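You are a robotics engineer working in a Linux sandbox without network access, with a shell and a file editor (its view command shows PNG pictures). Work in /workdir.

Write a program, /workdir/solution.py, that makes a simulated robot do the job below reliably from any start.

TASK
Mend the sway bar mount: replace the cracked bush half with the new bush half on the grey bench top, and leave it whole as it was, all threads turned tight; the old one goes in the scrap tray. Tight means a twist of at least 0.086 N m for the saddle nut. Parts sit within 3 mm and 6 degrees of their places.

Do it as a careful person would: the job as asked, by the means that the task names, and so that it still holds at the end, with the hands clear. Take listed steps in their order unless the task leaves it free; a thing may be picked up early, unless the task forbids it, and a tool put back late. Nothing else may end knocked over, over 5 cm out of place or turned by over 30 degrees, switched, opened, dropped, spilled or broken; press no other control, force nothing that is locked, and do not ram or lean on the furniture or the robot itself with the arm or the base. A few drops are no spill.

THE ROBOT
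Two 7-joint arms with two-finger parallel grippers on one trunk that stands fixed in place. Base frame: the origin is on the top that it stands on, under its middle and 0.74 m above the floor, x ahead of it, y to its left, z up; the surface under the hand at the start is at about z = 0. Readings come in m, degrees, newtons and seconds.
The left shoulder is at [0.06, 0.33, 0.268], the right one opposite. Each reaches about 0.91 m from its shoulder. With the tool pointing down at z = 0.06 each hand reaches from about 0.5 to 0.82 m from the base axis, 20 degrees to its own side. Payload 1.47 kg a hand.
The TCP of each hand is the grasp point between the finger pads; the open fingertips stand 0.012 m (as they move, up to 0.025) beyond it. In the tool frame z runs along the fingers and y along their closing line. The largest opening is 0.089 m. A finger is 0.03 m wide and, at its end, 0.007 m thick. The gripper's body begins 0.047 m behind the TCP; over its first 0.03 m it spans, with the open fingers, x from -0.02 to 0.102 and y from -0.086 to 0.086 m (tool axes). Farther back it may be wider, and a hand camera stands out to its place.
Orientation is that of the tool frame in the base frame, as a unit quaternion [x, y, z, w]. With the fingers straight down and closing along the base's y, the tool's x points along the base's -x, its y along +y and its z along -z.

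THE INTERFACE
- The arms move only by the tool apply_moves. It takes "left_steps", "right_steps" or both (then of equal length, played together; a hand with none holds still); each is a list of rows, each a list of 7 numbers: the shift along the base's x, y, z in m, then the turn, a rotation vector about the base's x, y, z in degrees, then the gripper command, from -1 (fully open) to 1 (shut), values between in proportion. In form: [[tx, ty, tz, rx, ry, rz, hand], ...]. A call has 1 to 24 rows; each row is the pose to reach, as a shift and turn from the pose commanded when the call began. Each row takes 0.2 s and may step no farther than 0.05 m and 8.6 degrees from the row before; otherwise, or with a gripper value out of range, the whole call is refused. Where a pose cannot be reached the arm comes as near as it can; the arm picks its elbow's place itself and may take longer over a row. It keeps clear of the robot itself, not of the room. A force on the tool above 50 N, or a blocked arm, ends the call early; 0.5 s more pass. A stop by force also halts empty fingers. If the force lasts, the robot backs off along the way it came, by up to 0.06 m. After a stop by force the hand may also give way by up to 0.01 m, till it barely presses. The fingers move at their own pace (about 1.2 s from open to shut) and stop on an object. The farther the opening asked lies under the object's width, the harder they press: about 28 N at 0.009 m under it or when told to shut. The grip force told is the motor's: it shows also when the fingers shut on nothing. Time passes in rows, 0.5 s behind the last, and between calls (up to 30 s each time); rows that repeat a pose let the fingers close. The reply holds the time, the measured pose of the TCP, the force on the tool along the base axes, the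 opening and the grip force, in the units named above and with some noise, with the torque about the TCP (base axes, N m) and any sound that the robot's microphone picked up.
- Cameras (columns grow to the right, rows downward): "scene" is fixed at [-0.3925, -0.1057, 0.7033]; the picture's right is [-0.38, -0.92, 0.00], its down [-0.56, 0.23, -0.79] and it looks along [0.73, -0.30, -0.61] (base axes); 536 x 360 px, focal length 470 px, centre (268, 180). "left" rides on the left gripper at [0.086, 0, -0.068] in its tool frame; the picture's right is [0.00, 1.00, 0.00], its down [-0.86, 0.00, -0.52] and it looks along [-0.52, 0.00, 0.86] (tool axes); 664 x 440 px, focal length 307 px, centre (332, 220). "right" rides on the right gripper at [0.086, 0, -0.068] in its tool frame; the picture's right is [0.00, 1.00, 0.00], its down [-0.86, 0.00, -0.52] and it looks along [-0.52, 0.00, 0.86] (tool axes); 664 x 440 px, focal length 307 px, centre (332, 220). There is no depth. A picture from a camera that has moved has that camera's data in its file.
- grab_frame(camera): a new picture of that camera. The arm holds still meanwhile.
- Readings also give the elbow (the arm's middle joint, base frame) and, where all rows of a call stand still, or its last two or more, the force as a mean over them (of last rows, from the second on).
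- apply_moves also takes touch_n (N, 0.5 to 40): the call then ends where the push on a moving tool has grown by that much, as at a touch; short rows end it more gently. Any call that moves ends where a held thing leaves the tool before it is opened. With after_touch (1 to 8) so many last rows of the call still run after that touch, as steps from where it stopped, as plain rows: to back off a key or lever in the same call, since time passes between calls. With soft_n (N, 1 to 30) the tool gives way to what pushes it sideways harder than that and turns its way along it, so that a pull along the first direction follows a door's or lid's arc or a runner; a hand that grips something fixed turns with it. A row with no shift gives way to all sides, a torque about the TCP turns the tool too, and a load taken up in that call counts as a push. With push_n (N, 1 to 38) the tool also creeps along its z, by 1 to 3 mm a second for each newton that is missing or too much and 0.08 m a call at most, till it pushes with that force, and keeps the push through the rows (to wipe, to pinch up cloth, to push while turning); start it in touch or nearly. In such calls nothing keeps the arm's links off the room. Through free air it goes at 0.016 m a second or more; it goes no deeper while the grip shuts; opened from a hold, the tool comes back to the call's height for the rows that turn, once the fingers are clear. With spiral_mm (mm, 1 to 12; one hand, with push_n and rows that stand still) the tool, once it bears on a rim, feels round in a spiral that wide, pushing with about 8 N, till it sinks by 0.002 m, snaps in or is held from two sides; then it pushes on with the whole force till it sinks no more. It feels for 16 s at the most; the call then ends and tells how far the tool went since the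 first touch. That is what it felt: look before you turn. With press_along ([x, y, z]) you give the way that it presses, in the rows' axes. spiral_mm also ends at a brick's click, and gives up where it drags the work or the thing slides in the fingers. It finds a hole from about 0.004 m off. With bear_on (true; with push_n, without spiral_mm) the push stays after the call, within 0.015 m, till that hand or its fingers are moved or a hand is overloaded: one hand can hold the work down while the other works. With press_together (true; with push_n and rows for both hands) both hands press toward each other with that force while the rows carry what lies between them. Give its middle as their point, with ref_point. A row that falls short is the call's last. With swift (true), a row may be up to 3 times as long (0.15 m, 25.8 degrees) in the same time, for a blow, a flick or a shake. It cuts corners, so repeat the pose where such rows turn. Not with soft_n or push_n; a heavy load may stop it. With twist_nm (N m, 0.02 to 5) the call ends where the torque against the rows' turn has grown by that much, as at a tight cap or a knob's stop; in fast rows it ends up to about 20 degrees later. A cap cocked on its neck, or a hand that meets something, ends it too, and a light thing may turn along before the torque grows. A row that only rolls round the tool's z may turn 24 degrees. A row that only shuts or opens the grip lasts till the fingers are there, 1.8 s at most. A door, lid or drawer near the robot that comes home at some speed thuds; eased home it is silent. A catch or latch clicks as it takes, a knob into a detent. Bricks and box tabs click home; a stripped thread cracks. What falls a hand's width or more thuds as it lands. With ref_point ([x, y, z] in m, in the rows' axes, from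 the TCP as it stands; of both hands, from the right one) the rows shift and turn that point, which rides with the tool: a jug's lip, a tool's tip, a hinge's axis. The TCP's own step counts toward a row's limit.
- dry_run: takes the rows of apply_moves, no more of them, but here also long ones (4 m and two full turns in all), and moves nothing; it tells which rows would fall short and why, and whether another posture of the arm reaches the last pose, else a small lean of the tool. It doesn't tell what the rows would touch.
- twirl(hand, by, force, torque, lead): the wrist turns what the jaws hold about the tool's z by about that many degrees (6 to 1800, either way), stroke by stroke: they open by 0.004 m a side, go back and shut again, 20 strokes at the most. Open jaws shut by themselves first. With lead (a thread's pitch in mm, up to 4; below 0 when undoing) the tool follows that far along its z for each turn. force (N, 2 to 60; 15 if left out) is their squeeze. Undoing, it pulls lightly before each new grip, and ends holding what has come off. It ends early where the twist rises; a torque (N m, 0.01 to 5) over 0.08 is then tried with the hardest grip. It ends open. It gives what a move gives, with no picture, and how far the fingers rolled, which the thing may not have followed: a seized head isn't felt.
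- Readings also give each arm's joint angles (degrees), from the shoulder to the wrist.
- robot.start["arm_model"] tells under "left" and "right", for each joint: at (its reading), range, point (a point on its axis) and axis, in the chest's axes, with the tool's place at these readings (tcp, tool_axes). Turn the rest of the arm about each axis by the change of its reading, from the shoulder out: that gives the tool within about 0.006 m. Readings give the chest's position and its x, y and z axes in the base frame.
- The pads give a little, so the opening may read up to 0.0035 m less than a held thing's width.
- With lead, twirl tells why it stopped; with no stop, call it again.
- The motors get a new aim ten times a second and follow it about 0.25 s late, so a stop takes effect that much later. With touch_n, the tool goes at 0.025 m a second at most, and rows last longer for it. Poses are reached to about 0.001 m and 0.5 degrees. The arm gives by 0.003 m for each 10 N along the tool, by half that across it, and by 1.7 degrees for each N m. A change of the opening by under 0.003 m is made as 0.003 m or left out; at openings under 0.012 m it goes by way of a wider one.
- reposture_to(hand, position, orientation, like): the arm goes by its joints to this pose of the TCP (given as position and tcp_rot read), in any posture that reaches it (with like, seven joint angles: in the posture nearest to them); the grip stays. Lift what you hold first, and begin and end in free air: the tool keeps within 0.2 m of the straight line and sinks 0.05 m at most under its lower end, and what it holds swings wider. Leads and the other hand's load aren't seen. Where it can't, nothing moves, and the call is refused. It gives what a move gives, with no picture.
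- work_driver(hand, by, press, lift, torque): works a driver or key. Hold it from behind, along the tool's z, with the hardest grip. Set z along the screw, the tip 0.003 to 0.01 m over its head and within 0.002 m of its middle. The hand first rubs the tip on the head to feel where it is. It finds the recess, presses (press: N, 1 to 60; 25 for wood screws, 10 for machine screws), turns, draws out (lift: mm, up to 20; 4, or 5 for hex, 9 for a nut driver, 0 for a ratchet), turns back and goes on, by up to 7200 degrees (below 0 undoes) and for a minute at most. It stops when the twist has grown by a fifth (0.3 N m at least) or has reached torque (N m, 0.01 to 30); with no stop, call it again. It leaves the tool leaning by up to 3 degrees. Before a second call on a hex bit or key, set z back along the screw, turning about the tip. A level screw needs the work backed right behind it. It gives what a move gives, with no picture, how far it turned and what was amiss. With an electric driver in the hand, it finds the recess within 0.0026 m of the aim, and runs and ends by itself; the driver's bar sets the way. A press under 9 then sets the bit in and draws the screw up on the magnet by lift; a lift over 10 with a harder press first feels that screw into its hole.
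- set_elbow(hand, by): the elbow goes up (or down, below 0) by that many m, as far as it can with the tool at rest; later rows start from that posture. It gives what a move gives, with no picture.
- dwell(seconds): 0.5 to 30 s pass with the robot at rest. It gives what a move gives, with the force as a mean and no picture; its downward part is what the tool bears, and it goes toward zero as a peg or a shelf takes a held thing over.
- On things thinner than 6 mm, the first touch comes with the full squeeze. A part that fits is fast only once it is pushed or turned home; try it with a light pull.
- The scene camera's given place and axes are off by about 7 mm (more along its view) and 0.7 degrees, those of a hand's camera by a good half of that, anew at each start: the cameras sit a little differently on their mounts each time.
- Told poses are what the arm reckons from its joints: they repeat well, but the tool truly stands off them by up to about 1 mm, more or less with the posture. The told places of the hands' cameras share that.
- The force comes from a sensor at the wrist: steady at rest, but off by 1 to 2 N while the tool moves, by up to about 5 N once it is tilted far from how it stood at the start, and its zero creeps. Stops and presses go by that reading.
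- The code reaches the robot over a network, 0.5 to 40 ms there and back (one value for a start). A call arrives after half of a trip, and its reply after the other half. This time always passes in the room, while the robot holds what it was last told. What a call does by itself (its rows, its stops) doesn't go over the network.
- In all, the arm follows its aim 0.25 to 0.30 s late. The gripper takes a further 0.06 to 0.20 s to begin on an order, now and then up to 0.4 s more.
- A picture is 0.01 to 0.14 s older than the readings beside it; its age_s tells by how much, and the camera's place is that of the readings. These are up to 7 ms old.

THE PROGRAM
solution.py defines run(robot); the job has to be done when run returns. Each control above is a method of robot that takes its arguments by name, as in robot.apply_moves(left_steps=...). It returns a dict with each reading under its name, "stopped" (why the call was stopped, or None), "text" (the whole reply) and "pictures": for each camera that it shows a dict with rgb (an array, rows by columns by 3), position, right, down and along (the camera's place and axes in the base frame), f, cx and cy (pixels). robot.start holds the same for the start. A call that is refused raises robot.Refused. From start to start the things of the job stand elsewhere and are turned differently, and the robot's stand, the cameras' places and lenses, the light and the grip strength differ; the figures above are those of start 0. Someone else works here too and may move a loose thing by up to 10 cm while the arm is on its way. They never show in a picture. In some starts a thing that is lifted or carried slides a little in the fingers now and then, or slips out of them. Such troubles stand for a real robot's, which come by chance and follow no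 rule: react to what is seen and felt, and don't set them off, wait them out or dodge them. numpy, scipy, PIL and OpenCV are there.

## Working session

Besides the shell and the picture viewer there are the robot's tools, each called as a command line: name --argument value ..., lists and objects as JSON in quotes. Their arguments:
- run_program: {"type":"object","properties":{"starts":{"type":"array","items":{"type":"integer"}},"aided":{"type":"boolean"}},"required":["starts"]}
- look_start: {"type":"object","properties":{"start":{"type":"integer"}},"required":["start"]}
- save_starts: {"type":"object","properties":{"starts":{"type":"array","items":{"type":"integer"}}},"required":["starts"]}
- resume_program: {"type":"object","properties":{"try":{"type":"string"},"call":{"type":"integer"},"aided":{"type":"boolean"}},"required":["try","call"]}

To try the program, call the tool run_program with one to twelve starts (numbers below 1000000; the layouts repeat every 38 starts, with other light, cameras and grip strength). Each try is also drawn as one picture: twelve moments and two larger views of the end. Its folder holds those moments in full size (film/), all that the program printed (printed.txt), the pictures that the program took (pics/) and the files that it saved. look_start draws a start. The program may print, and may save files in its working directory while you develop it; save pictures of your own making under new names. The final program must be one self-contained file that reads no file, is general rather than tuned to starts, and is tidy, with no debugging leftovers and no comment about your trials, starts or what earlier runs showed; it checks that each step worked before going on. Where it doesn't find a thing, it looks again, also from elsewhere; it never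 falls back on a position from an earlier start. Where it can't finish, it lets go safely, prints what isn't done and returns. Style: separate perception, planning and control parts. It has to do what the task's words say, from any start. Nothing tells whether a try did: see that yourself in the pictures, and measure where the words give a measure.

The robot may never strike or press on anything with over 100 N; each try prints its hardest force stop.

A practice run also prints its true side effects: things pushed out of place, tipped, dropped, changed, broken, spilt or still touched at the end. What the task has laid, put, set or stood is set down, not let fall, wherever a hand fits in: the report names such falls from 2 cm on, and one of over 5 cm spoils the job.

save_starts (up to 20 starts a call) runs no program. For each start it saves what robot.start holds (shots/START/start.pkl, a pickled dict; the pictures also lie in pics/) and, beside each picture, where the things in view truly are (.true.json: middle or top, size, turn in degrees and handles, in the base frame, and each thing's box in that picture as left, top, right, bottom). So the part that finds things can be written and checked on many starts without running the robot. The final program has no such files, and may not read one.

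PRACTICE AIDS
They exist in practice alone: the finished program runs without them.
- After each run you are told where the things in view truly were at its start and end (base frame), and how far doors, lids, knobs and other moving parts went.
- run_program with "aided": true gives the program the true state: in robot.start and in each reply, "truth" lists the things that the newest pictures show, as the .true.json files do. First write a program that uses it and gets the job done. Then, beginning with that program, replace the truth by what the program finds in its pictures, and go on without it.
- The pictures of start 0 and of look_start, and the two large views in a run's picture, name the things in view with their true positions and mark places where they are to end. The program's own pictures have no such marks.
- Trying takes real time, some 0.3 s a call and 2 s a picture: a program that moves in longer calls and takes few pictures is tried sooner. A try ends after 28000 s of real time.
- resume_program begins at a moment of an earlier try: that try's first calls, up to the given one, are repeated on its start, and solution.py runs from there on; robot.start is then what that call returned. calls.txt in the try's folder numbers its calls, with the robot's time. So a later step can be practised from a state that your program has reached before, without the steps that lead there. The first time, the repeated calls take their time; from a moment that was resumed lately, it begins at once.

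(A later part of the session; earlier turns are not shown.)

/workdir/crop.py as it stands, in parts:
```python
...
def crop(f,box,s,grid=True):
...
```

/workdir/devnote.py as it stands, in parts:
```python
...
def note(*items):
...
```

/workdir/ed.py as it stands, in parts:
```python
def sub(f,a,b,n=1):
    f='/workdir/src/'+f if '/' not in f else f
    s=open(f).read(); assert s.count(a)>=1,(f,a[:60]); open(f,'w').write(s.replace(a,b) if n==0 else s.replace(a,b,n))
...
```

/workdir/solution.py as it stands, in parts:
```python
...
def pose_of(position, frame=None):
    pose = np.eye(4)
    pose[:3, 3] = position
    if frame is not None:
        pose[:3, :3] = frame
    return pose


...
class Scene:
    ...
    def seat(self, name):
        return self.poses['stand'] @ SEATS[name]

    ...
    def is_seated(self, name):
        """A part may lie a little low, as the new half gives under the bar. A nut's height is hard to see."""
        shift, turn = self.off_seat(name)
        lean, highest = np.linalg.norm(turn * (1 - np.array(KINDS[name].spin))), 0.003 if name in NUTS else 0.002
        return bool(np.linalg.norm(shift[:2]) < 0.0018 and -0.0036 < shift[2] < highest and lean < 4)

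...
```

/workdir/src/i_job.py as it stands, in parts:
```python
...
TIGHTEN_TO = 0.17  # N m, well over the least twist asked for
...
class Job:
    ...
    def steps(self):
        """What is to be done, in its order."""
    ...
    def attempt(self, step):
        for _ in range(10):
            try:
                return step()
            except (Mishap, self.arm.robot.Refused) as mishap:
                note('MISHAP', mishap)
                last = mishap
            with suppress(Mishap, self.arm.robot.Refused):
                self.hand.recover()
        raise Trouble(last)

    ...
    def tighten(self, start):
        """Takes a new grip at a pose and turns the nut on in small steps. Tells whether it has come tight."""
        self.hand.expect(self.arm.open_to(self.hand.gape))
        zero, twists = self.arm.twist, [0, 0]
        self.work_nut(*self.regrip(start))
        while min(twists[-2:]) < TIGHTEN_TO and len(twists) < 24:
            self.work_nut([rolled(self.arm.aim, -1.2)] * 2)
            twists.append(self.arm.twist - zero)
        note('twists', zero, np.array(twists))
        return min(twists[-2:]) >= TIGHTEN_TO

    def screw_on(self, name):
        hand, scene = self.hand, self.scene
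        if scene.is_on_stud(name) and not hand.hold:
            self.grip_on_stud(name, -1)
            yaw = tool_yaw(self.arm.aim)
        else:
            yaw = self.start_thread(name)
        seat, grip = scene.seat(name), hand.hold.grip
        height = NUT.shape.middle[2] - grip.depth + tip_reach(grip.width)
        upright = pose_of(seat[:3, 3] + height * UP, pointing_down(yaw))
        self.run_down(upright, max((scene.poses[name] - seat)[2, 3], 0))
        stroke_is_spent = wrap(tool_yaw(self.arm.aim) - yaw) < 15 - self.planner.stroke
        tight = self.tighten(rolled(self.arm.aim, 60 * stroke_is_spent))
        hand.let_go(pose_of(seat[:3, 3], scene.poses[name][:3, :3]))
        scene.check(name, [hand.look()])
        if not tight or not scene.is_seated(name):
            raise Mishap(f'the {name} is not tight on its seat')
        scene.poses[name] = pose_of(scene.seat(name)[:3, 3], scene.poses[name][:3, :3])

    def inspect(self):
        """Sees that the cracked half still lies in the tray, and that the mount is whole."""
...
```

run_program --starts '[100,101,102,103,104,105,106,107,108,109,110,111]' --aided false

```text
start 100: the program ran to its end; ended at 800 s after 435 calls; force stops 0; side effects: none; picture: runs/066_start100/film.png
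truly, at the start (base frame, m): bush half middle [0.25, -0.481, 0.014], turned -91.0 degrees; bar stub middle [0.212, -0.255, 0.048], turned -45.0 degrees; bush half middle [0.212, -0.255, 0.063], turned -45.0 degrees; saddle clamp middle [0.212, -0.255, 0.066], turned -45.0 degrees; saddle nut middle [0.165, -0.208, 0.061], turned -45.0 degrees; saddle nut middle [0.259, -0.301, 0.061], turned -45.0 degrees; cracked bush half middle [0.212, -0.255, 0.034], turned -45.0 degrees; tray top [0.427, -0.336, 0.004], turned -42.0 degrees; leaflet middle [0.522, -0.121, 0.133], turned -38.0 degrees; scrap tray middle [0.427, -0.336, 0.015], turned -42.0 degrees
truly, at the end (base frame, m): bush half middle [0.212, -0.254, 0.034], turned 135.0 degrees; bar stub middle [0.213, -0.254, 0.047], turned -45.0 degrees; bush half middle [0.213, -0.255, 0.061], turned -45.0 degrees; saddle clamp middle [0.213, -0.255, 0.066], turned -45.0 degrees; saddle nut middle [0.165, -0.208, 0.061], turned 41.0 degrees; saddle nut middle [0.259, -0.301, 0.061], turned -80.0 degrees; cracked bush half middle [0.428, -0.334, 0.018], turned -60.0 degrees; tray top [0.427, -0.336, 0.004], turned -42.0 degrees; scrap tray middle [0.427, -0.336, 0.015], turned -42.0 degrees; leaflet middle [0.522, -0.121, 0.133], turned -38.0 degrees
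The mount is mended.

start 101: the program ran to its end; ended at 732 s after 372 calls; force stops 0; side effects: none; picture: runs/066_start101/film.png
truly, at the start (base frame, m): bush half middle [0.236, -0.523, 0.014], turned -85.0 degrees; bar stub middle [0.212, -0.255, 0.048], turned -45.0 degrees; bush half middle [0.212, -0.255, 0.063], turned -45.0 degrees; saddle clamp middle [0.212, -0.255, 0.066], turned -45.0 degrees; saddle nut middle [0.165, -0.208, 0.061], turned -45.0 degrees; saddle nut middle [0.259, -0.301, 0.061], turned -45.0 degrees; cracked bush half middle [0.212, -0.255, 0.034], turned -45.0 degrees; tray top [0.375, -0.403, 0.004], turned -148.0 degrees; leaflet middle [0.373, -0.01, 0.133], turned -38.0 degrees; scrap tray middle [0.375, -0.403, 0.015], turned -148.0 degrees
truly, at the end (base frame, m): bush half middle [0.212, -0.255, 0.033], turned 135.0 degrees; bar stub middle [0.212, -0.255, 0.047], turned -45.0 degrees; bush half middle [0.213, -0.255, 0.062], turned -45.0 degrees; saddle clamp middle [0.213, -0.255, 0.066], turned -45.0 degrees; saddle nut middle [0.165, -0.208, 0.061], turned 43.0 degrees; saddle nut middle [0.259, -0.301, 0.061], turned -76.0 degrees; cracked bush half middle [0.374, -0.401, 0.018], turned -80.0 degrees; tray top [0.375, -0.403, 0.004], turned -148.0 degrees; scrap tray middle [0.375, -0.403, 0.015], turned -148.0 degrees; leaflet middle [0.373, -0.01, 0.133], turned -38.0 degrees
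The mount is mended.

start 102: the program ran to its end; ended at 746 s after 399 calls; force stops 0; side effects: none; picture: runs/066_start102/film.png
truly, at the start (base frame, m): bush half middle [0.209, -0.39, 0.014], turned -17.0 degrees; bar stub middle [0.212, -0.255, 0.048], turned -45.0 degrees; bush half middle [0.212, -0.255, 0.063], turned -45.0 degrees; saddle clamp middle [0.212, -0.255, 0.066], turned -45.0 degrees; saddle nut middle [0.259, -0.301, 0.061], turned -45.0 degrees; cracked bush half middle [0.212, -0.255, 0.034], turned -45.0 degrees; tray top [0.355, -0.536, 0.004], turned -141.0 degrees; leaflet middle [0.413, -0.05, 0.133], turned -38.0 degrees; scrap tray middle [0.355, -0.536, 0.015], turned -141.0 degrees
truly, at the end (base frame, m): bush half middle [0.212, -0.255, 0.034], turned 135.0 degrees; bar stub middle [0.212, -0.255, 0.048], turned -45.0 degrees; bush half middle [0.213, -0.254, 0.062], turned -45.0 degrees; saddle clamp middle [0.212, -0.254, 0.066], turned -45.0 degrees; saddle nut middle [0.165, -0.208, 0.061], turned 103.0 degrees; saddle nut middle [0.259, -0.301, 0.061], turned -75.0 degrees; cracked bush half middle [0.352, -0.532, 0.018], turned -100.0 degrees; leaflet middle [0.413, -0.05, 0.133], turned -38.0 degrees; scrap tray middle [0.355, -0.536, 0.015], turned -141.0 degrees
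The mount is mended.

start 103: the program ran to its end; ended at 848 s after 547 calls; force stops 0; side effects: none; picture: runs/066_start103/film.png
truly, at the start (base frame, m): bush half middle [0.109, -0.007, 0.014], turned -107.0 degrees; bar stub middle [0.17, 0.17, 0.048], turned -90.0 degrees; bush half middle [0.17, 0.17, 0.063], turned -90.0 degrees; saddle clamp middle [0.17, 0.17, 0.066], turned -90.0 degrees; saddle nut middle [0.17, 0.236, 0.061], turned -90.0 degrees; saddle nut middle [0.17, 0.104, 0.061], turned -90.0 degrees; tray top [0.236, -0.177, 0.004], turned -73.0 degrees; leaflet middle [0.464, 0.248, 0.133], turned -79.0 degrees; scrap tray middle [0.236, -0.177, 0.015], turned -73.0 degrees
truly, at the end (base frame, m): bush half middle [0.171, 0.17, 0.034], turned -90.0 degrees; bar stub middle [0.17, 0.17, 0.047], turned -90.0 degrees; bush half middle [0.17, 0.17, 0.062], turned -90.0 degrees; saddle clamp middle [0.169, 0.17, 0.066], turned -90.0 degrees; saddle nut middle [0.17, 0.236, 0.061], turned -59.0 degrees; saddle nut middle [0.17, 0.104, 0.061], turned -122.0 degrees; cracked bush half middle [0.238, -0.179, 0.018], turned -140.0 degrees; tray top [0.236, -0.177, 0.004], turned -73.0 degrees; leaflet middle [0.464, 0.248, 0.133], turned -79.0 degrees; scrap tray middle [0.236, -0.177, 0.015], turned -73.0 degrees
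The mount is mended.

start 104: the program ran to its end; ended at 753 s after 390 calls; force stops 0; side effects: none; picture: runs/066_start104/film.png
truly, at the start (base frame, m): bush half middle [0.32, -0.272, 0.014], turned -61.0 degrees; bar stub middle [0.212, -0.255, 0.048], turned -45.0 degrees; bush half middle [0.212, -0.255, 0.063], turned -45.0 degrees; saddle clamp middle [0.212, -0.255, 0.066], turned -45.0 degrees; saddle nut middle [0.165, -0.208, 0.061], turned -45.0 degrees; saddle nut middle [0.259, -0.301, 0.061], turned -45.0 degrees; cracked bush half middle [0.212, -0.255, 0.034], turned -45.0 degrees; tray top [0.407, -0.425, 0.004], turned -21.0 degrees; scrap tray middle [0.407, -0.425, 0.015], turned -21.0 degrees; leaflet middle [0.331, 0.002, 0.133], turned -48.0 degrees
truly, at the end (base frame, m): bush half middle [0.213, -0.254, 0.034], turned -45.0 degrees; bar stub middle [0.212, -0.254, 0.048], turned -45.0 degrees; bush half middle [0.212, -0.255, 0.062], turned -45.0 degrees; saddle clamp middle [0.212, -0.254, 0.066], turned -45.0 degrees; saddle nut middle [0.165, -0.208, 0.061], turned 101.0 degrees; saddle nut middle [0.259, -0.301, 0.061], turned -20.0 degrees; cracked bush half middle [0.408, -0.425, 0.018], turned -80.0 degrees; tray top [0.407, -0.426, 0.004], turned -21.0 degrees; leaflet middle [0.331, 0.002, 0.133], turned -48.0 degrees; scrap tray middle [0.407, -0.426, 0.015], turned -21.0 degrees
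The mount is mended.

start 105: the program ran to its end; ended at 738 s after 379 calls; force stops 0; side effects: none; picture: runs/066_start105/film.png
truly, at the start (base frame, m): bush half middle [0.196, -0.389, 0.014], turned -95.0 degrees; bar stub middle [0.212, -0.255, 0.048], turned -45.0 degrees; bush half middle [0.212, -0.255, 0.063], turned -45.0 degrees; saddle clamp middle [0.212, -0.255, 0.066], turned -45.0 degrees; saddle nut middle [0.165, -0.208, 0.061], turned -45.0 degrees; saddle nut middle [0.259, -0.301, 0.061], turned -45.0 degrees; cracked bush half middle [0.212, -0.255, 0.034], turned -45.0 degrees; tray top [0.336, -0.482, 0.004], turned 76.0 degrees; leaflet middle [0.361, -0.033, 0.133], turned -54.0 degrees; scrap tray middle [0.336, -0.482, 0.015], turned 76.0 degrees
truly, at the end (base frame, m): bush half middle [0.211, -0.255, 0.033], turned -45.0 degrees; bar stub middle [0.212, -0.254, 0.047], turned -45.0 degrees; bush half middle [0.213, -0.255, 0.061], turned -45.0 degrees; saddle clamp middle [0.213, -0.255, 0.066], turned -45.0 degrees; saddle nut middle [0.165, -0.208, 0.061], turned 105.0 degrees; saddle nut middle [0.259, -0.301, 0.061], turned -17.0 degrees; cracked bush half middle [0.337, -0.483, 0.018], turned -80.0 degrees; tray top [0.336, -0.482, 0.004], turned 76.0 degrees; leaflet middle [0.361, -0.033, 0.133], turned -54.0 degrees; scrap tray middle [0.336, -0.482, 0.015], turned 76.0 degrees
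The mount is mended.

start 106: the program ran to its end; ended at 753 s after 396 calls; force stops 0; side effects: none; picture: runs/066_start106/film.png
truly, at the start (base frame, m): bush half middle [0.37, -0.355, 0.014], turned 52.0 degrees; bar stub middle [0.212, -0.255, 0.048], turned -45.0 degrees; bush half middle [0.212, -0.255, 0.063], turned -45.0 degrees; saddle clamp middle [0.212, -0.255, 0.066], turned -45.0 degrees; saddle nut middle [0.165, -0.208, 0.061], turned -45.0 degrees; saddle nut middle [0.259, -0.301, 0.061], turned -45.0 degrees; cracked bush half middle [0.212, -0.255, 0.034], turned -45.0 degrees; tray top [0.399, -0.519, 0.004], turned -42.0 degrees; leaflet middle [0.382, 0.003, 0.133], turned -53.0 degrees; scrap tray middle [0.399, -0.519, 0.015], turned -42.0 degrees
truly, at the end (base frame, m): bush half middle [0.212, -0.255, 0.032], turned 135.0 degrees; bar stub middle [0.212, -0.254, 0.047], turned -45.0 degrees; bush half middle [0.213, -0.255, 0.061], turned -45.0 degrees; saddle clamp middle [0.212, -0.255, 0.066], turned -45.0 degrees; saddle nut middle [0.165, -0.208, 0.061], turned 23.0 degrees; saddle nut middle [0.259, -0.301, 0.061], turned -84.0 degrees; cracked bush half middle [0.398, -0.518, 0.018], turned -80.0 degrees; tray top [0.399, -0.519, 0.004], turned -42.0 degrees; leaflet middle [0.382, 0.003, 0.133], turned -53.0 degrees; scrap tray middle [0.399, -0.519, 0.015], turned -42.0 degrees
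The mount is mended.

start 107: the program ran to its end; ended at 713 s after 366 calls; force stops 0; side effects: none; picture: runs/066_start107/film.png
truly, at the start (base frame, m): bush half middle [0.233, -0.427, 0.014], turned -144.0 degrees; bar stub middle [0.212, -0.255, 0.048], turned -45.0 degrees; bush half middle [0.212, -0.255, 0.063], turned -45.0 degrees; saddle clamp middle [0.212, -0.255, 0.066], turned -45.0 degrees; saddle nut middle [0.165, -0.208, 0.061], turned -45.0 degrees; saddle nut middle [0.259, -0.301, 0.061], turned -45.0 degrees; cracked bush half middle [0.212, -0.255, 0.034], turned -45.0 degrees; tray top [0.441, -0.505, 0.004], turned -32.0 degrees; scrap tray middle [0.441, -0.505, 0.015], turned -32.0 degrees; leaflet middle [0.37, 0.017, 0.133], turned -37.0 degrees
truly, at the end (base frame, m): bush half middle [0.212, -0.255, 0.033], turned -45.0 degrees; bar stub middle [0.213, -0.254, 0.047], turned -45.0 degrees; bush half middle [0.213, -0.254, 0.061], turned -45.0 degrees; saddle clamp middle [0.213, -0.254, 0.066], turned -45.0 degrees; saddle nut middle [0.165, -0.208, 0.061], turned 45.0 degrees; saddle nut middle [0.259, -0.301, 0.061], turned -80.0 degrees; cracked bush half middle [0.44, -0.505, 0.018], turned -80.0 degrees; tray top [0.441, -0.505, 0.004], turned -32.0 degrees; leaflet middle [0.37, 0.017, 0.133], turned -37.0 degrees; scrap tray middle [0.441, -0.505, 0.015], turned -32.0 degrees
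The mount is mended.

start 108: the program ran to its end; ended at 786 s after 396 calls; force stops 0; side effects: none; picture: runs/066_start108/film.png
truly, at the start (base frame, m): bush half middle [0.288, -0.456, 0.014], turned -8.0 degrees; bar stub middle [0.177, -0.219, 0.048], turned -45.0 degrees; bush half middle [0.177, -0.219, 0.063], turned -45.0 degrees; saddle clamp middle [0.177, -0.219, 0.066], turned -45.0 degrees; saddle nut middle [0.13, -0.173, 0.061], turned -45.0 degrees; saddle nut middle [0.223, -0.266, 0.061], turned -45.0 degrees; cracked bush half middle [0.177, -0.219, 0.034], turned -45.0 degrees; tray top [0.505, -0.367, 0.004], turned -45.0 degrees; leaflet middle [0.347, -0.001, 0.133], turned -59.0 degrees; scrap tray middle [0.505, -0.367, 0.015], turned -45.0 degrees
truly, at the end (base frame, m): bush half middle [0.178, -0.219, 0.034], turned 135.0 degrees; bar stub middle [0.178, -0.219, 0.048], turned -45.0 degrees; bush half middle [0.177, -0.219, 0.062], turned -45.0 degrees; saddle clamp middle [0.178, -0.219, 0.066], turned -45.0 degrees; saddle nut middle [0.13, -0.173, 0.061], turned 106.0 degrees; saddle nut middle [0.223, -0.266, 0.061], turned -19.0 degrees; cracked bush half middle [0.506, -0.366, 0.018], turned -60.0 degrees; tray top [0.505, -0.367, 0.004], turned -45.0 degrees; leaflet middle [0.347, -0.001, 0.133], turned -59.0 degrees; scrap tray middle [0.505, -0.367, 0.015], turned -45.0 degrees
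The mount is mended.

start 109: the program ran to its end; ended at 748 s after 388 calls; force stops 0; side effects: none; picture: runs/066_start109/film.png
truly, at the start (base frame, m): bush half middle [0.19, -0.437, 0.014], turned 7.0 degrees; bar stub middle [0.212, -0.255, 0.048], turned -45.0 degrees; bush half middle [0.212, -0.255, 0.063], turned -45.0 degrees; saddle clamp middle [0.212, -0.255, 0.066], turned -45.0 degrees; saddle nut middle [0.165, -0.208, 0.061], turned -45.0 degrees; saddle nut middle [0.259, -0.301, 0.061], turned -45.0 degrees; cracked bush half middle [0.212, -0.255, 0.034], turned -45.0 degrees; tray top [0.568, -0.34, 0.004], turned -8.0 degrees; leaflet middle [0.27, -0.001, 0.133], turned -51.0 degrees; scrap tray middle [0.568, -0.34, 0.015], turned -8.0 degrees
truly, at the end (base frame, m): bush half middle [0.212, -0.254, 0.034], turned 135.0 degrees; bar stub middle [0.213, -0.254, 0.048], turned -45.0 degrees; bush half middle [0.212, -0.255, 0.062], turned -45.0 degrees; saddle clamp middle [0.212, -0.255, 0.066], turned -45.0 degrees; saddle nut middle [0.165, -0.208, 0.061], turned 42.0 degrees; saddle nut middle [0.259, -0.301, 0.061], turned -20.0 degrees; cracked bush half middle [0.568, -0.341, 0.018], turned -60.0 degrees; tray top [0.568, -0.34, 0.004], turned -8.0 degrees; leaflet middle [0.27, -0.001, 0.133], turned -51.0 degrees; scrap tray middle [0.568, -0.34, 0.015], turned -8.0 degrees
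The mount is mended.

start 110: the program ran to its end; ended at 725 s after 376 calls; force stops 0; side effects: none; picture: runs/066_start110/film.png
truly, at the start (base frame, m): bush half middle [0.166, -0.452, 0.014], turned -1.0 degrees; bar stub middle [0.212, -0.255, 0.048], turned -45.0 degrees; bush half middle [0.212, -0.255, 0.063], turned -45.0 degrees; saddle clamp middle [0.212, -0.255, 0.066], turned -45.0 degrees; saddle nut middle [0.165, -0.208, 0.061], turned -45.0 degrees; saddle nut middle [0.259, -0.301, 0.061], turned -45.0 degrees; cracked bush half middle [0.212, -0.255, 0.034], turned -45.0 degrees; tray top [0.377, -0.428, 0.004], turned 26.0 degrees; leaflet middle [0.438, -0.093, 0.133], turned -61.0 degrees; scrap tray middle [0.377, -0.428, 0.015], turned 26.0 degrees
truly, at the end (base frame, m): bush half middle [0.212, -0.255, 0.034], turned 135.0 degrees; bar stub middle [0.212, -0.255, 0.048], turned -45.0 degrees; bush half middle [0.213, -0.255, 0.062], turned -45.0 degrees; saddle clamp middle [0.213, -0.255, 0.066], turned -45.0 degrees; saddle nut middle [0.165, -0.208, 0.061], turned 46.0 degrees; saddle nut middle [0.259, -0.301, 0.061], turned -79.0 degrees; cracked bush half middle [0.377, -0.427, 0.018], turned -80.0 degrees; tray top [0.377, -0.428, 0.004], turned 26.0 degrees; leaflet middle [0.438, -0.093, 0.133], turned -61.0 degrees; scrap tray middle [0.377, -0.428, 0.015], turned 26.0 degrees
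The mount is mended.

start 111: the program ran to its end; ended at 838 s after 540 calls; force stops 0; side effects: none; picture: runs/066_start111/film.png
truly, at the start (base frame, m): bush half middle [0.008, -0.116, 0.014], turned 118.0 degrees; bar stub middle [0.17, 0.17, 0.048], turned -90.0 degrees; bush half middle [0.17, 0.17, 0.063], turned -90.0 degrees; saddle clamp middle [0.17, 0.17, 0.066], turned -90.0 degrees; saddle nut middle [0.17, 0.236, 0.061], turned -90.0 degrees; saddle nut middle [0.17, 0.104, 0.061], turned -90.0 degrees; tray top [0.213, -0.09, 0.004], turned -81.0 degrees; leaflet middle [0.474, 0.25, 0.133], turned -82.0 degrees; scrap tray middle [0.213, -0.09, 0.015], turned -81.0 degrees
truly, at the end (base frame, m): bush half middle [0.17, 0.17, 0.034], turned 90.0 degrees; bar stub middle [0.17, 0.17, 0.047], turned -90.0 degrees; bush half middle [0.169, 0.17, 0.062], turned -90.0 degrees; saddle clamp middle [0.17, 0.17, 0.066], turned -90.0 degrees; saddle nut middle [0.17, 0.236, 0.061], turned -62.0 degrees; saddle nut middle [0.17, 0.104, 0.061], turned -121.0 degrees; cracked bush half middle [0.215, -0.092, 0.018], turned -120.0 degrees; tray top [0.214, -0.09, 0.004], turned -81.0 degrees; leaflet middle [0.474, 0.25, 0.133], turned -82.0 degrees; scrap tray middle [0.214, -0.09, 0.015], turned -81.0 degrees
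The mount is mended.
```

```bash
cd /workdir && ls runs/066_start100 && tail -n 22 runs/066_start100/calls.txt | cut -c1-330
```

```text
calls.txt
film
film.png
pics
printed.txt
solution.py
414 779.5 s dry_run
415 782.1 s apply_moves
416 782.1 s grab_frame
417 783.8 s apply_moves
418 785.6 s apply_moves
419 787.5 s apply_moves
420 789.3 s apply_moves
421 790.4 s apply_moves
422 791.4 s apply_moves
423 791.4 s dry_run
424 792.7 s apply_moves
425 792.7 s grab_frame
426 792.8 s dry_run
427 795.4 s apply_moves
428 795.4 s grab_frame
429 795.7 s dry_run
430 796.4 s apply_moves
431 796.4 s grab_frame
432 796.5 s dry_run
433 799.1 s apply_moves
434 799.1 s grab_frame
435 800.4 s apply_moves
```

View /workdir/runs/066_start100/film.png

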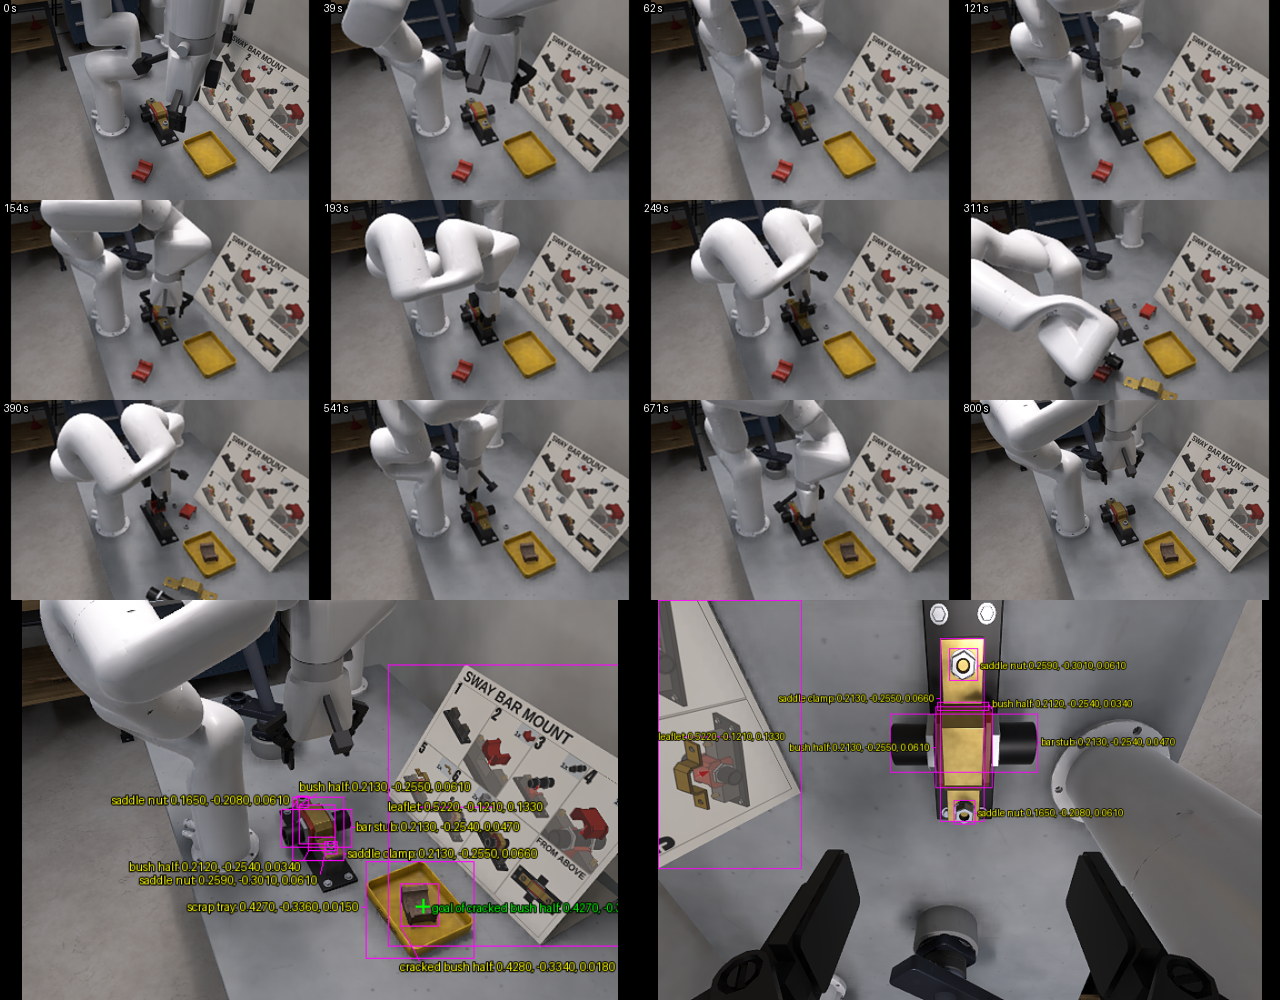

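```bash
cd /workdir && cat > endviews.py <<'E'
import sys,glob
from PIL import Image,ImageDraw
run=sys.argv[1]; ds=sorted(glob.glob(f'runs/{run}_start*'))
W,H=400,265
M=Image.new('RGB',(4*W,((len(ds)+3)//4)*H))
for k,d in enumerate(ds):
    p=sorted(glob.glob(d+'/pics/*right.png'))[-1]
    im=Image.open(p).convert('RGB').crop((132,0,532,265))
    ImageDraw.Draw(im).text((4,4),d.split('start')[-1],fill=(255,255,0))
    M.paste(im,((k%4)*W,(k//4)*H))
M.save('/tmp/ends.png')
E
python3 endviews.py 066
```

```text
(no output)
```

View /tmp/ends.png

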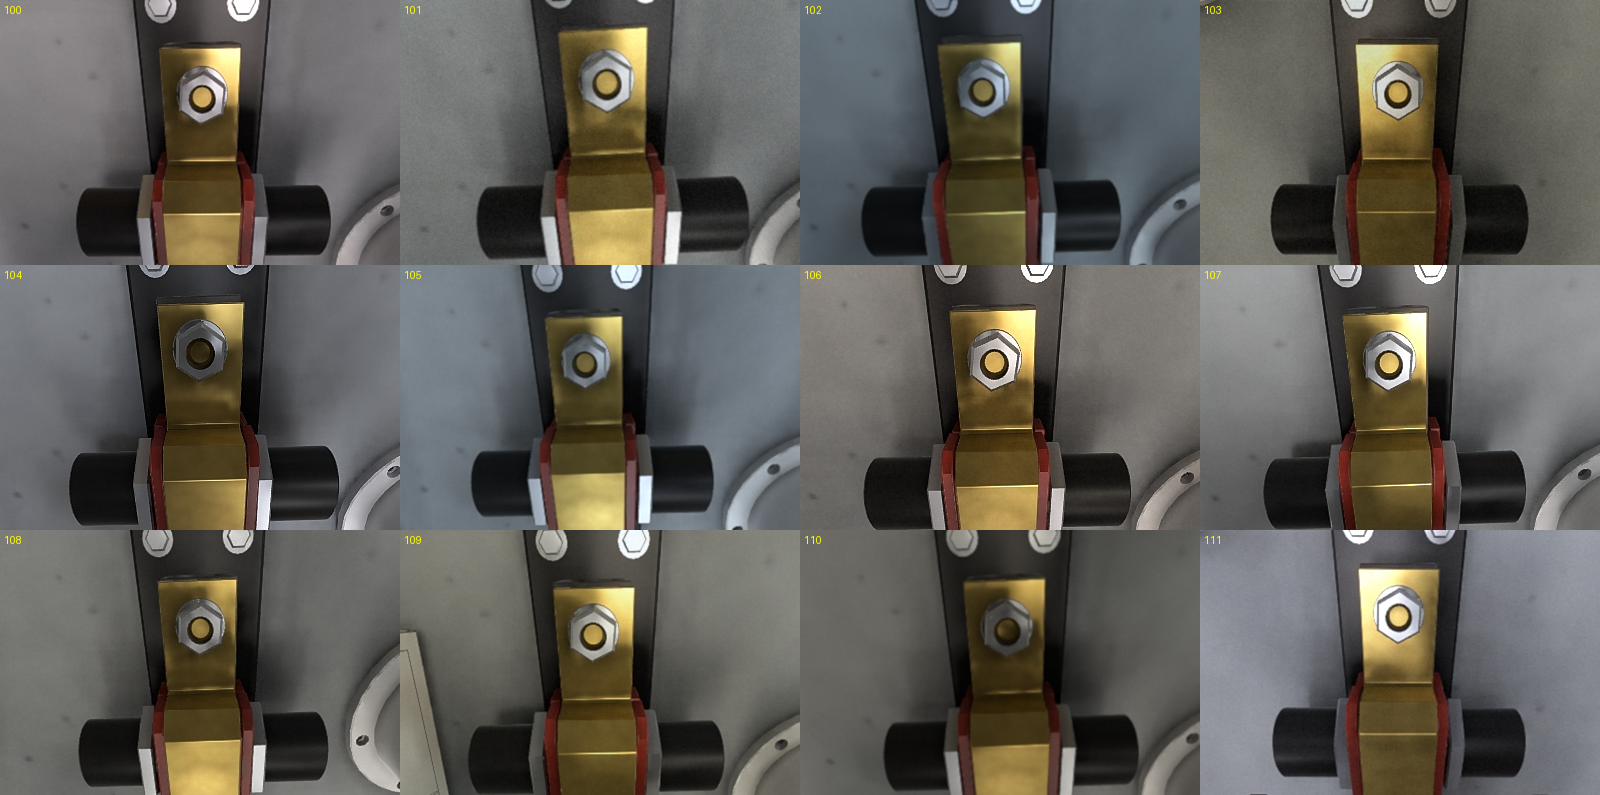

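```bash
cd /workdir && cmp solution.py /tmp/final_066.py && diff -r src /tmp/src_066 && cat > /tmp/e.py <<'E'
from ed import *
sub('src/i_job.py', """                note('MISHAP', mishap)
                last = mishap
""", """                note('MISHAP', mishap)
                print(f'Setback: {mishap}.')
                last = mishap
""")
sub('src/i_job.py', '''turns the nut on in small steps. Tells whether it has come tight."""''', '''turns the nut on in small steps. Gives the twist that it has borne."""''')
sub('src/i_job.py', "        return min(twists[-2:]) >= TIGHTEN_TO\n", "        return min(twists[-2:])\n")
sub('src/i_job.py', "        tight = self.tighten(", "        twist = self.tighten(")
sub('src/i_job.py', "        if not tight or not scene.is_seated(name):", "        if twist < TIGHTEN_TO or not scene.is_seated(name):")
sub('src/i_job.py', """        scene.poses[name] = pose_of(scene.seat(name)[:3, 3], scene.poses[name][:3, :3])
""", """        scene.poses[name] = pose_of(scene.seat(name)[:3, 3], scene.poses[name][:3, :3])
        print(f'The {name} is tight at {twist:.2f} N m.')
""")
E
PYTHONPATH=. python3 /tmp/e.py && diff -r /tmp/src_066 src; ./build.sh devnote.py; cp /tmp/final_066.py final_066.py
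```

```text
diff -r /tmp/src_066/i_job.py src/i_job.py
45a46
>                 print(f'Setback: {mishap}.')
293c294
<         """Takes a new grip at a pose and turns the nut on in small steps. Tells whether it has come tight."""
---
>         """Takes a new grip at a pose and turns the nut on in small steps. Gives the twist that it has borne."""
301c302
<         return min(twists[-2:]) >= TIGHTEN_TO
---
>         return min(twists[-2:])
315c316
<         tight = self.tighten(rolled(self.arm.aim, 60 * stroke_is_spent))
---
>         twist = self.tighten(rolled(self.arm.aim, 60 * stroke_is_spent))
318c319
<         if not tight or not scene.is_seated(name):
---
>         if twist < TIGHTEN_TO or not scene.is_seated(name):
320a322
>         print(f'The {name} is tight at {twist:.2f} N m.')
2297 lines
```

run_program --starts '[112,113,114,115,116,117,118,119,120,121,122,123]' --aided false

```text
start 112: the program ran to its end; ended at 731 s after 375 calls; force stops 0; side effects: none; picture: runs/067_start112/film.png
truly, at the start (base frame, m): bush half middle [0.366, -0.348, 0.014], turned -48.0 degrees; bar stub middle [0.212, -0.255, 0.048], turned -45.0 degrees; bush half middle [0.212, -0.255, 0.063], turned -45.0 degrees; saddle clamp middle [0.212, -0.255, 0.066], turned -45.0 degrees; saddle nut middle [0.165, -0.208, 0.061], turned -45.0 degrees; saddle nut middle [0.259, -0.301, 0.061], turned -45.0 degrees; tray top [0.345, -0.526, 0.004], turned 2.0 degrees; leaflet middle [0.403, -0.128, 0.133], turned -58.0 degrees; scrap tray middle [0.345, -0.526, 0.015], turned 2.0 degrees
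truly, at the end (base frame, m): bush half middle [0.211, -0.255, 0.034], turned 135.0 degrees; bar stub middle [0.212, -0.255, 0.048], turned -45.0 degrees; bush half middle [0.213, -0.255, 0.062], turned -45.0 degrees; saddle clamp middle [0.213, -0.255, 0.066], turned -45.0 degrees; saddle nut middle [0.165, -0.208, 0.061], turned 101.0 degrees; saddle nut middle [0.259, -0.301, 0.061], turned -75.0 degrees; cracked bush half middle [0.345, -0.525, 0.018], turned -100.0 degrees; tray top [0.345, -0.526, 0.004], turned 2.0 degrees; leaflet middle [0.403, -0.128, 0.133], turned -58.0 degrees; scrap tray middle [0.345, -0.526, 0.015], turned 2.0 degrees
The first nut is tight at 0.17 N m.
The second nut is tight at 0.18 N m.
The mount is mended.

start 113: the program ran to its end; ended at 734 s after 380 calls; force stops 0; side effects: none; picture: runs/067_start113/film.png
truly, at the start (base frame, m): bush half middle [0.291, -0.493, 0.014], turned -73.0 degrees; bar stub middle [0.212, -0.255, 0.048], turned -45.0 degrees; bush half middle [0.212, -0.255, 0.063], turned -45.0 degrees; saddle clamp middle [0.212, -0.255, 0.066], turned -45.0 degrees; saddle nut middle [0.165, -0.208, 0.061], turned -45.0 degrees; saddle nut middle [0.259, -0.301, 0.061], turned -45.0 degrees; cracked bush half middle [0.212, -0.255, 0.034], turned -45.0 degrees; tray top [0.484, -0.29, 0.004], turned -83.0 degrees; leaflet middle [0.3, 0.01, 0.133], turned -40.0 degrees; scrap tray middle [0.484, -0.29, 0.015], turned -83.0 degrees
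truly, at the end (base frame, m): bush half middle [0.211, -0.255, 0.034], turned 135.0 degrees; bar stub middle [0.212, -0.255, 0.048], turned -45.0 degrees; bush half middle [0.212, -0.255, 0.062], turned -45.0 degrees; saddle clamp middle [0.213, -0.255, 0.066], turned -45.0 degrees; saddle nut middle [0.165, -0.208, 0.061], turned -16.0 degrees; saddle nut middle [0.259, -0.301, 0.061], turned -17.0 degrees; cracked bush half middle [0.482, -0.29, 0.018], turned -59.0 degrees; tray top [0.484, -0.29, 0.004], turned -83.0 degrees; leaflet middle [0.3, 0.01, 0.133], turned -40.0 degrees; scrap tray middle [0.484, -0.29, 0.015], turned -83.0 degrees
The first nut is tight at 0.23 N m.
The second nut is tight at 0.18 N m.
The mount is mended.

start 114: the program ran to its end; ended at 726 s after 372 calls; force stops 0; side effects: none; picture: runs/067_start114/film.png
truly, at the start (base frame, m): bush half middle [0.204, -0.476, 0.014], turned 85.0 degrees; bar stub middle [0.212, -0.255, 0.048], turned -45.0 degrees; bush half middle [0.212, -0.255, 0.063], turned -45.0 degrees; saddle clamp middle [0.212, -0.255, 0.066], turned -45.0 degrees; saddle nut middle [0.165, -0.208, 0.061], turned -45.0 degrees; saddle nut middle [0.259, -0.301, 0.061], turned -45.0 degrees; cracked bush half middle [0.212, -0.255, 0.034], turned -45.0 degrees; tray top [0.422, -0.352, 0.004], turned 152.0 degrees; leaflet middle [0.404, -0.029, 0.133], turned -42.0 degrees; scrap tray middle [0.422, -0.352, 0.015], turned 152.0 degrees
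truly, at the end (base frame, m): bush half middle [0.212, -0.254, 0.032], turned -44.0 degrees; bar stub middle [0.212, -0.254, 0.047], turned -44.0 degrees; bush half middle [0.212, -0.254, 0.061], turned -45.0 degrees; saddle clamp middle [0.212, -0.254, 0.066], turned -45.0 degrees; saddle nut middle [0.165, -0.208, 0.061], turned 44.0 degrees; saddle nut middle [0.259, -0.301, 0.061], turned -77.0 degrees; cracked bush half middle [0.422, -0.352, 0.018], turned -60.0 degrees; tray top [0.422, -0.352, 0.004], turned 152.0 degrees; scrap tray middle [0.422, -0.352, 0.015], turned 152.0 degrees; leaflet middle [0.404, -0.029, 0.133], turned -42.0 degrees
The first nut is tight at 0.21 N m.
The second nut is tight at 0.18 N m.
The mount is mended.

start 115: the program ran to its end; ended at 743 s after 378 calls; force stops 0; side effects: none; picture: runs/067_start115/film.png
truly, at the start (base frame, m): bush half middle [0.262, -0.457, 0.014], turned -160.0 degrees; bar stub middle [0.212, -0.255, 0.048], turned -45.0 degrees; bush half middle [0.212, -0.255, 0.063], turned -45.0 degrees; saddle clamp middle [0.212, -0.255, 0.066], turned -45.0 degrees; saddle nut middle [0.165, -0.208, 0.061], turned -45.0 degrees; saddle nut middle [0.259, -0.301, 0.061], turned -45.0 degrees; cracked bush half middle [0.212, -0.255, 0.034], turned -45.0 degrees; tray top [0.513, -0.337, 0.004], turned -54.0 degrees; leaflet middle [0.29, -0.056, 0.133], turned -44.0 degrees; scrap tray middle [0.513, -0.337, 0.015], turned -54.0 degrees
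truly, at the end (base frame, m): bush half middle [0.212, -0.255, 0.032], turned -45.0 degrees; bar stub middle [0.212, -0.254, 0.047], turned -45.0 degrees; bush half middle [0.212, -0.255, 0.061], turned -45.0 degrees; saddle clamp middle [0.212, -0.254, 0.066], turned -45.0 degrees; saddle nut middle [0.165, -0.208, 0.061], turned 103.0 degrees; saddle nut middle [0.259, -0.301, 0.061], turned -77.0 degrees; cracked bush half middle [0.513, -0.336, 0.018], turned -60.0 degrees; tray top [0.513, -0.337, 0.004], turned -54.0 degrees; leaflet middle [0.29, -0.056, 0.133], turned -44.0 degrees; scrap tray middle [0.513, -0.337, 0.015], turned -54.0 degrees
The first nut is tight at 0.24 N m.
The second nut is tight at 0.18 N m.
The mount is mended.

start 116: the program ran to its end; ended at 756 s after 388 calls; force stops 0; side effects: none; picture: runs/067_start116/film.png
truly, at the start (base frame, m): bush half middle [0.241, -0.507, 0.014], turned -102.0 degrees; bar stub middle [0.212, -0.255, 0.048], turned -45.0 degrees; bush half middle [0.212, -0.255, 0.063], turned -45.0 degrees; saddle clamp middle [0.212, -0.255, 0.066], turned -45.0 degrees; saddle nut middle [0.165, -0.208, 0.061], turned -45.0 degrees; saddle nut middle [0.259, -0.301, 0.061], turned -45.0 degrees; cracked bush half middle [0.212, -0.255, 0.034], turned -45.0 degrees; tray top [0.4, -0.399, 0.004], turned 12.0 degrees; leaflet middle [0.311, -0.036, 0.133], turned -43.0 degrees; scrap tray middle [0.4, -0.399, 0.015], turned 12.0 degrees
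truly, at the end (base frame, m): bush half middle [0.212, -0.254, 0.034], turned 135.0 degrees; bar stub middle [0.212, -0.255, 0.048], turned -45.0 degrees; bush half middle [0.212, -0.255, 0.062], turned -45.0 degrees; saddle clamp middle [0.213, -0.255, 0.066], turned -45.0 degrees; saddle nut middle [0.165, -0.208, 0.061], turned 101.0 degrees; saddle nut middle [0.259, -0.301, 0.061], turned -17.0 degrees; cracked bush half middle [0.401, -0.399, 0.018], turned -80.0 degrees; tray top [0.4, -0.399, 0.004], turned 12.0 degrees; leaflet middle [0.311, -0.036, 0.133], turned -43.0 degrees; scrap tray middle [0.4, -0.399, 0.015], turned 12.0 degrees
The first nut is tight at 0.20 N m.
The second nut is tight at 0.20 N m.
The mount is mended.

start 117: the program ran to its end; ended at 739 s after 381 calls; force stops 0; side effects: none; picture: runs/067_start117/film.png
truly, at the start (base frame, m): bush half middle [0.248, -0.391, 0.014], turned -146.0 degrees; bar stub middle [0.212, -0.255, 0.048], turned -45.0 degrees; bush half middle [0.212, -0.255, 0.063], turned -45.0 degrees; saddle clamp middle [0.212, -0.255, 0.066], turned -45.0 degrees; saddle nut middle [0.165, -0.208, 0.061], turned -45.0 degrees; saddle nut middle [0.259, -0.301, 0.061], turned -45.0 degrees; cracked bush half middle [0.212, -0.255, 0.034], turned -45.0 degrees; tray top [0.532, -0.321, 0.004], turned -70.0 degrees; leaflet middle [0.342, -0.043, 0.133], turned -44.0 degrees; scrap tray middle [0.532, -0.321, 0.015], turned -70.0 degrees
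truly, at the end (base frame, m): bush half middle [0.211, -0.255, 0.033], turned -45.0 degrees; bar stub middle [0.212, -0.255, 0.047], turned -45.0 degrees; bush half middle [0.213, -0.254, 0.061], turned -45.0 degrees; saddle clamp middle [0.213, -0.255, 0.066], turned -45.0 degrees; saddle nut middle [0.165, -0.208, 0.061], turned 101.0 degrees; saddle nut middle [0.259, -0.301, 0.061], turned -17.0 degrees; cracked bush half middle [0.531, -0.321, 0.018], turned -60.0 degrees; tray top [0.532, -0.321, 0.004], turned -70.0 degrees; leaflet middle [0.342, -0.043, 0.133], turned -44.0 degrees; scrap tray middle [0.532, -0.321, 0.015], turned -70.0 degrees
The first nut is tight at 0.21 N m.
The second nut is tight at 0.21 N m.
The mount is mended.

start 118: the program ran to its end; ended at 752 s after 384 calls; force stops 0; side effects: none; picture: runs/067_start118/film.png
truly, at the start (base frame, m): bush half middle [0.224, -0.444, 0.014], turned -36.0 degrees; bar stub middle [0.212, -0.255, 0.048], turned -45.0 degrees; bush half middle [0.212, -0.255, 0.063], turned -45.0 degrees; saddle clamp middle [0.212, -0.255, 0.066], turned -45.0 degrees; saddle nut middle [0.165, -0.208, 0.061], turned -45.0 degrees; cracked bush half middle [0.212, -0.255, 0.034], turned -45.0 degrees; tray top [0.487, -0.406, 0.004], turned -32.0 degrees; leaflet middle [0.35, -0.024, 0.133], turned -38.0 degrees; scrap tray middle [0.487, -0.406, 0.015], turned -32.0 degrees
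truly, at the end (base frame, m): bush half middle [0.212, -0.255, 0.034], turned 135.0 degrees; bar stub middle [0.212, -0.255, 0.047], turned -45.0 degrees; bush half middle [0.212, -0.254, 0.061], turned -45.0 degrees; saddle clamp middle [0.212, -0.254, 0.066], turned -45.0 degrees; saddle nut middle [0.165, -0.208, 0.061], turned 45.0 degrees; saddle nut middle [0.259, -0.301, 0.061], turned -23.0 degrees; cracked bush half middle [0.484, -0.405, 0.018], turned -80.0 degrees; tray top [0.488, -0.406, 0.004], turned -32.0 degrees; leaflet middle [0.35, -0.024, 0.133], turned -38.0 degrees; scrap tray middle [0.488, -0.406, 0.015], turned -32.0 degrees
The first nut is tight at 0.18 N m.
The second nut is tight at 0.29 N m.
The mount is mended.

start 119: the program ran to its end; ended at 759 s after 409 calls; force stops 0; side effects: none; picture: runs/067_start119/film.png
truly, at the start (base frame, m): bush half middle [0.222, -0.468, 0.014], turned -131.0 degrees; bar stub middle [0.212, -0.255, 0.048], turned -45.0 degrees; bush half middle [0.212, -0.255, 0.063], turned -45.0 degrees; saddle clamp middle [0.212, -0.255, 0.066], turned -45.0 degrees; saddle nut middle [0.165, -0.208, 0.061], turned -45.0 degrees; saddle nut middle [0.259, -0.301, 0.061], turned -45.0 degrees; tray top [0.445, -0.399, 0.004], turned -8.0 degrees; leaflet middle [0.268, -0.018, 0.133], turned -47.0 degrees; scrap tray middle [0.445, -0.399, 0.015], turned -8.0 degrees
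truly, at the end (base frame, m): bush half middle [0.212, -0.254, 0.034], turned -45.0 degrees; bar stub middle [0.213, -0.253, 0.047], turned -45.0 degrees; bush half middle [0.213, -0.254, 0.061], turned -45.0 degrees; saddle clamp middle [0.213, -0.254, 0.066], turned -45.0 degrees; saddle nut middle [0.165, -0.208, 0.061], turned 20.0 degrees; saddle nut middle [0.259, -0.301, 0.061], turned -80.0 degrees; cracked bush half middle [0.444, -0.395, 0.018], turned -60.0 degrees; tray top [0.445, -0.399, 0.004], turned -8.0 degrees; leaflet middle [0.268, -0.018, 0.133], turned -47.0 degrees; scrap tray middle [0.445, -0.399, 0.015], turned -8.0 degrees
The first nut is tight at 0.18 N m.
The second nut is tight at 0.21 N m.
The mount is mended.

start 120: the program ran to its end; ended at 732 s after 374 calls; force stops 0; side effects: none; picture: runs/067_start120/film.png
truly, at the start (base frame, m): bush half middle [0.292, -0.52, 0.014], turned 142.0 degrees; bar stub middle [0.212, -0.255, 0.048], turned -45.0 degrees; bush half middle [0.212, -0.255, 0.063], turned -45.0 degrees; saddle clamp middle [0.212, -0.255, 0.066], turned -45.0 degrees; saddle nut middle [0.165, -0.208, 0.061], turned -45.0 degrees; saddle nut middle [0.259, -0.301, 0.061], turned -45.0 degrees; cracked bush half middle [0.212, -0.255, 0.034], turned -45.0 degrees; tray top [0.54, -0.318, 0.004], turned -18.0 degrees; leaflet middle [0.372, -0.015, 0.133], turned -54.0 degrees; scrap tray middle [0.54, -0.318, 0.015], turned -18.0 degrees
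truly, at the end (base frame, m): bush half middle [0.212, -0.255, 0.032], turned -45.0 degrees; bar stub middle [0.212, -0.255, 0.047], turned -45.0 degrees; bush half middle [0.212, -0.255, 0.061], turned -45.0 degrees; saddle clamp middle [0.212, -0.255, 0.066], turned -45.0 degrees; saddle nut middle [0.165, -0.208, 0.061], turned 104.0 degrees; saddle nut middle [0.259, -0.301, 0.061], turned -17.0 degrees; cracked bush half middle [0.538, -0.314, 0.018], turned -60.0 degrees; tray top [0.54, -0.318, 0.004], turned -18.0 degrees; leaflet middle [0.372, -0.015, 0.133], turned -54.0 degrees; scrap tray middle [0.54, -0.318, 0.015], turned -18.0 degrees
The first nut is tight at 0.20 N m.
The second nut is tight at 0.20 N m.
The mount is mended.

start 121: the program ran to its end; ended at 748 s after 388 calls; force stops 0; side effects: none; picture: runs/067_start121/film.png
truly, at the start (base frame, m): bush half middle [0.331, -0.486, 0.014], turned -79.0 degrees; bar stub middle [0.212, -0.255, 0.048], turned -45.0 degrees; bush half middle [0.212, -0.255, 0.063], turned -45.0 degrees; saddle clamp middle [0.212, -0.255, 0.066], turned -45.0 degrees; saddle nut middle [0.165, -0.208, 0.061], turned -45.0 degrees; saddle nut middle [0.259, -0.301, 0.061], turned -45.0 degrees; cracked bush half middle [0.212, -0.255, 0.034], turned -45.0 degrees; tray top [0.466, -0.355, 0.004], turned -70.0 degrees; leaflet middle [0.322, -0.002, 0.133], turned -48.0 degrees; scrap tray middle [0.466, -0.355, 0.015], turned -70.0 degrees
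truly, at the end (base frame, m): bush half middle [0.213, -0.254, 0.032], turned 135.0 degrees; bar stub middle [0.212, -0.255, 0.047], turned -45.0 degrees; bush half middle [0.213, -0.255, 0.062], turned -45.0 degrees; saddle clamp middle [0.213, -0.254, 0.066], turned -45.0 degrees; saddle nut middle [0.165, -0.208, 0.061], turned 100.0 degrees; saddle nut middle [0.259, -0.301, 0.061], turned -16.0 degrees; cracked bush half middle [0.466, -0.356, 0.018], turned -60.0 degrees; tray top [0.466, -0.355, 0.004], turned -70.0 degrees; leaflet middle [0.322, -0.002, 0.133], turned -48.0 degrees; scrap tray middle [0.466, -0.355, 0.015], turned -70.0 degrees
The first nut is tight at 0.20 N m.
The second nut is tight at 0.19 N m.
The mount is mended.

start 122: the program ran to its end; ended at 729 s after 376 calls; force stops 0; side effects: none; picture: runs/067_start122/film.png
truly, at the start (base frame, m): bush half middle [0.195, -0.456, 0.014], turned -97.0 degrees; bar stub middle [0.212, -0.255, 0.048], turned -45.0 degrees; bush half middle [0.212, -0.255, 0.063], turned -45.0 degrees; saddle clamp middle [0.212, -0.255, 0.066], turned -45.0 degrees; saddle nut middle [0.165, -0.208, 0.061], turned -45.0 degrees; saddle nut middle [0.259, -0.301, 0.061], turned -45.0 degrees; cracked bush half middle [0.212, -0.255, 0.034], turned -45.0 degrees; tray top [0.407, -0.351, 0.004], turned 136.0 degrees; scrap tray middle [0.407, -0.351, 0.015], turned 136.0 degrees; leaflet middle [0.51, -0.108, 0.133], turned -45.0 degrees
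truly, at the end (base frame, m): bush half middle [0.211, -0.255, 0.034], turned 135.0 degrees; bar stub middle [0.212, -0.254, 0.047], turned -45.0 degrees; bush half middle [0.213, -0.254, 0.062], turned -45.0 degrees; saddle clamp middle [0.213, -0.254, 0.066], turned -45.0 degrees; saddle nut middle [0.165, -0.208, 0.061], turned 44.0 degrees; saddle nut middle [0.259, -0.301, 0.061], turned -82.0 degrees; cracked bush half middle [0.408, -0.35, 0.018], turned -60.0 degrees; tray top [0.407, -0.351, 0.004], turned 136.0 degrees; scrap tray middle [0.407, -0.351, 0.015], turned 136.0 degrees; leaflet middle [0.51, -0.108, 0.133], turned -45.0 degrees
The first nut is tight at 0.19 N m.
The second nut is tight at 0.28 N m.
The mount is mended.

start 123: the program ran to its end; ended at 735 s after 380 calls; force stops 0; side effects: none; picture: runs/067_start123/film.png
truly, at the start (base frame, m): bush half middle [0.32, -0.27, 0.014], turned -44.0 degrees; bar stub middle [0.212, -0.255, 0.048], turned -45.0 degrees; bush half middle [0.212, -0.255, 0.063], turned -45.0 degrees; saddle clamp middle [0.212, -0.255, 0.066], turned -45.0 degrees; saddle nut middle [0.165, -0.208, 0.061], turned -45.0 degrees; saddle nut middle [0.259, -0.301, 0.061], turned -45.0 degrees; cracked bush half middle [0.212, -0.255, 0.034], turned -45.0 degrees; tray top [0.307, -0.51, 0.004], turned 30.0 degrees; leaflet middle [0.412, -0.035, 0.133], turned -49.0 degrees; scrap tray middle [0.307, -0.51, 0.015], turned 30.0 degrees
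truly, at the end (base frame, m): bush half middle [0.212, -0.255, 0.032], turned 135.0 degrees; bar stub middle [0.213, -0.254, 0.047], turned -45.0 degrees; bush half middle [0.213, -0.254, 0.061], turned -45.0 degrees; saddle clamp middle [0.213, -0.254, 0.066], turned -45.0 degrees; saddle nut middle [0.165, -0.208, 0.061], turned 44.0 degrees; saddle nut middle [0.259, -0.301, 0.061], turned -19.0 degrees; cracked bush half middle [0.306, -0.507, 0.018], turned -100.0 degrees; tray top [0.307, -0.51, 0.004], turned 30.0 degrees; leaflet middle [0.412, -0.035, 0.133], turned -49.0 degrees; scrap tray middle [0.307, -0.51, 0.015], turned 30.0 degrees
The first nut is tight at 0.18 N m.
The second nut is tight at 0.27 N m.
The mount is mended.
```

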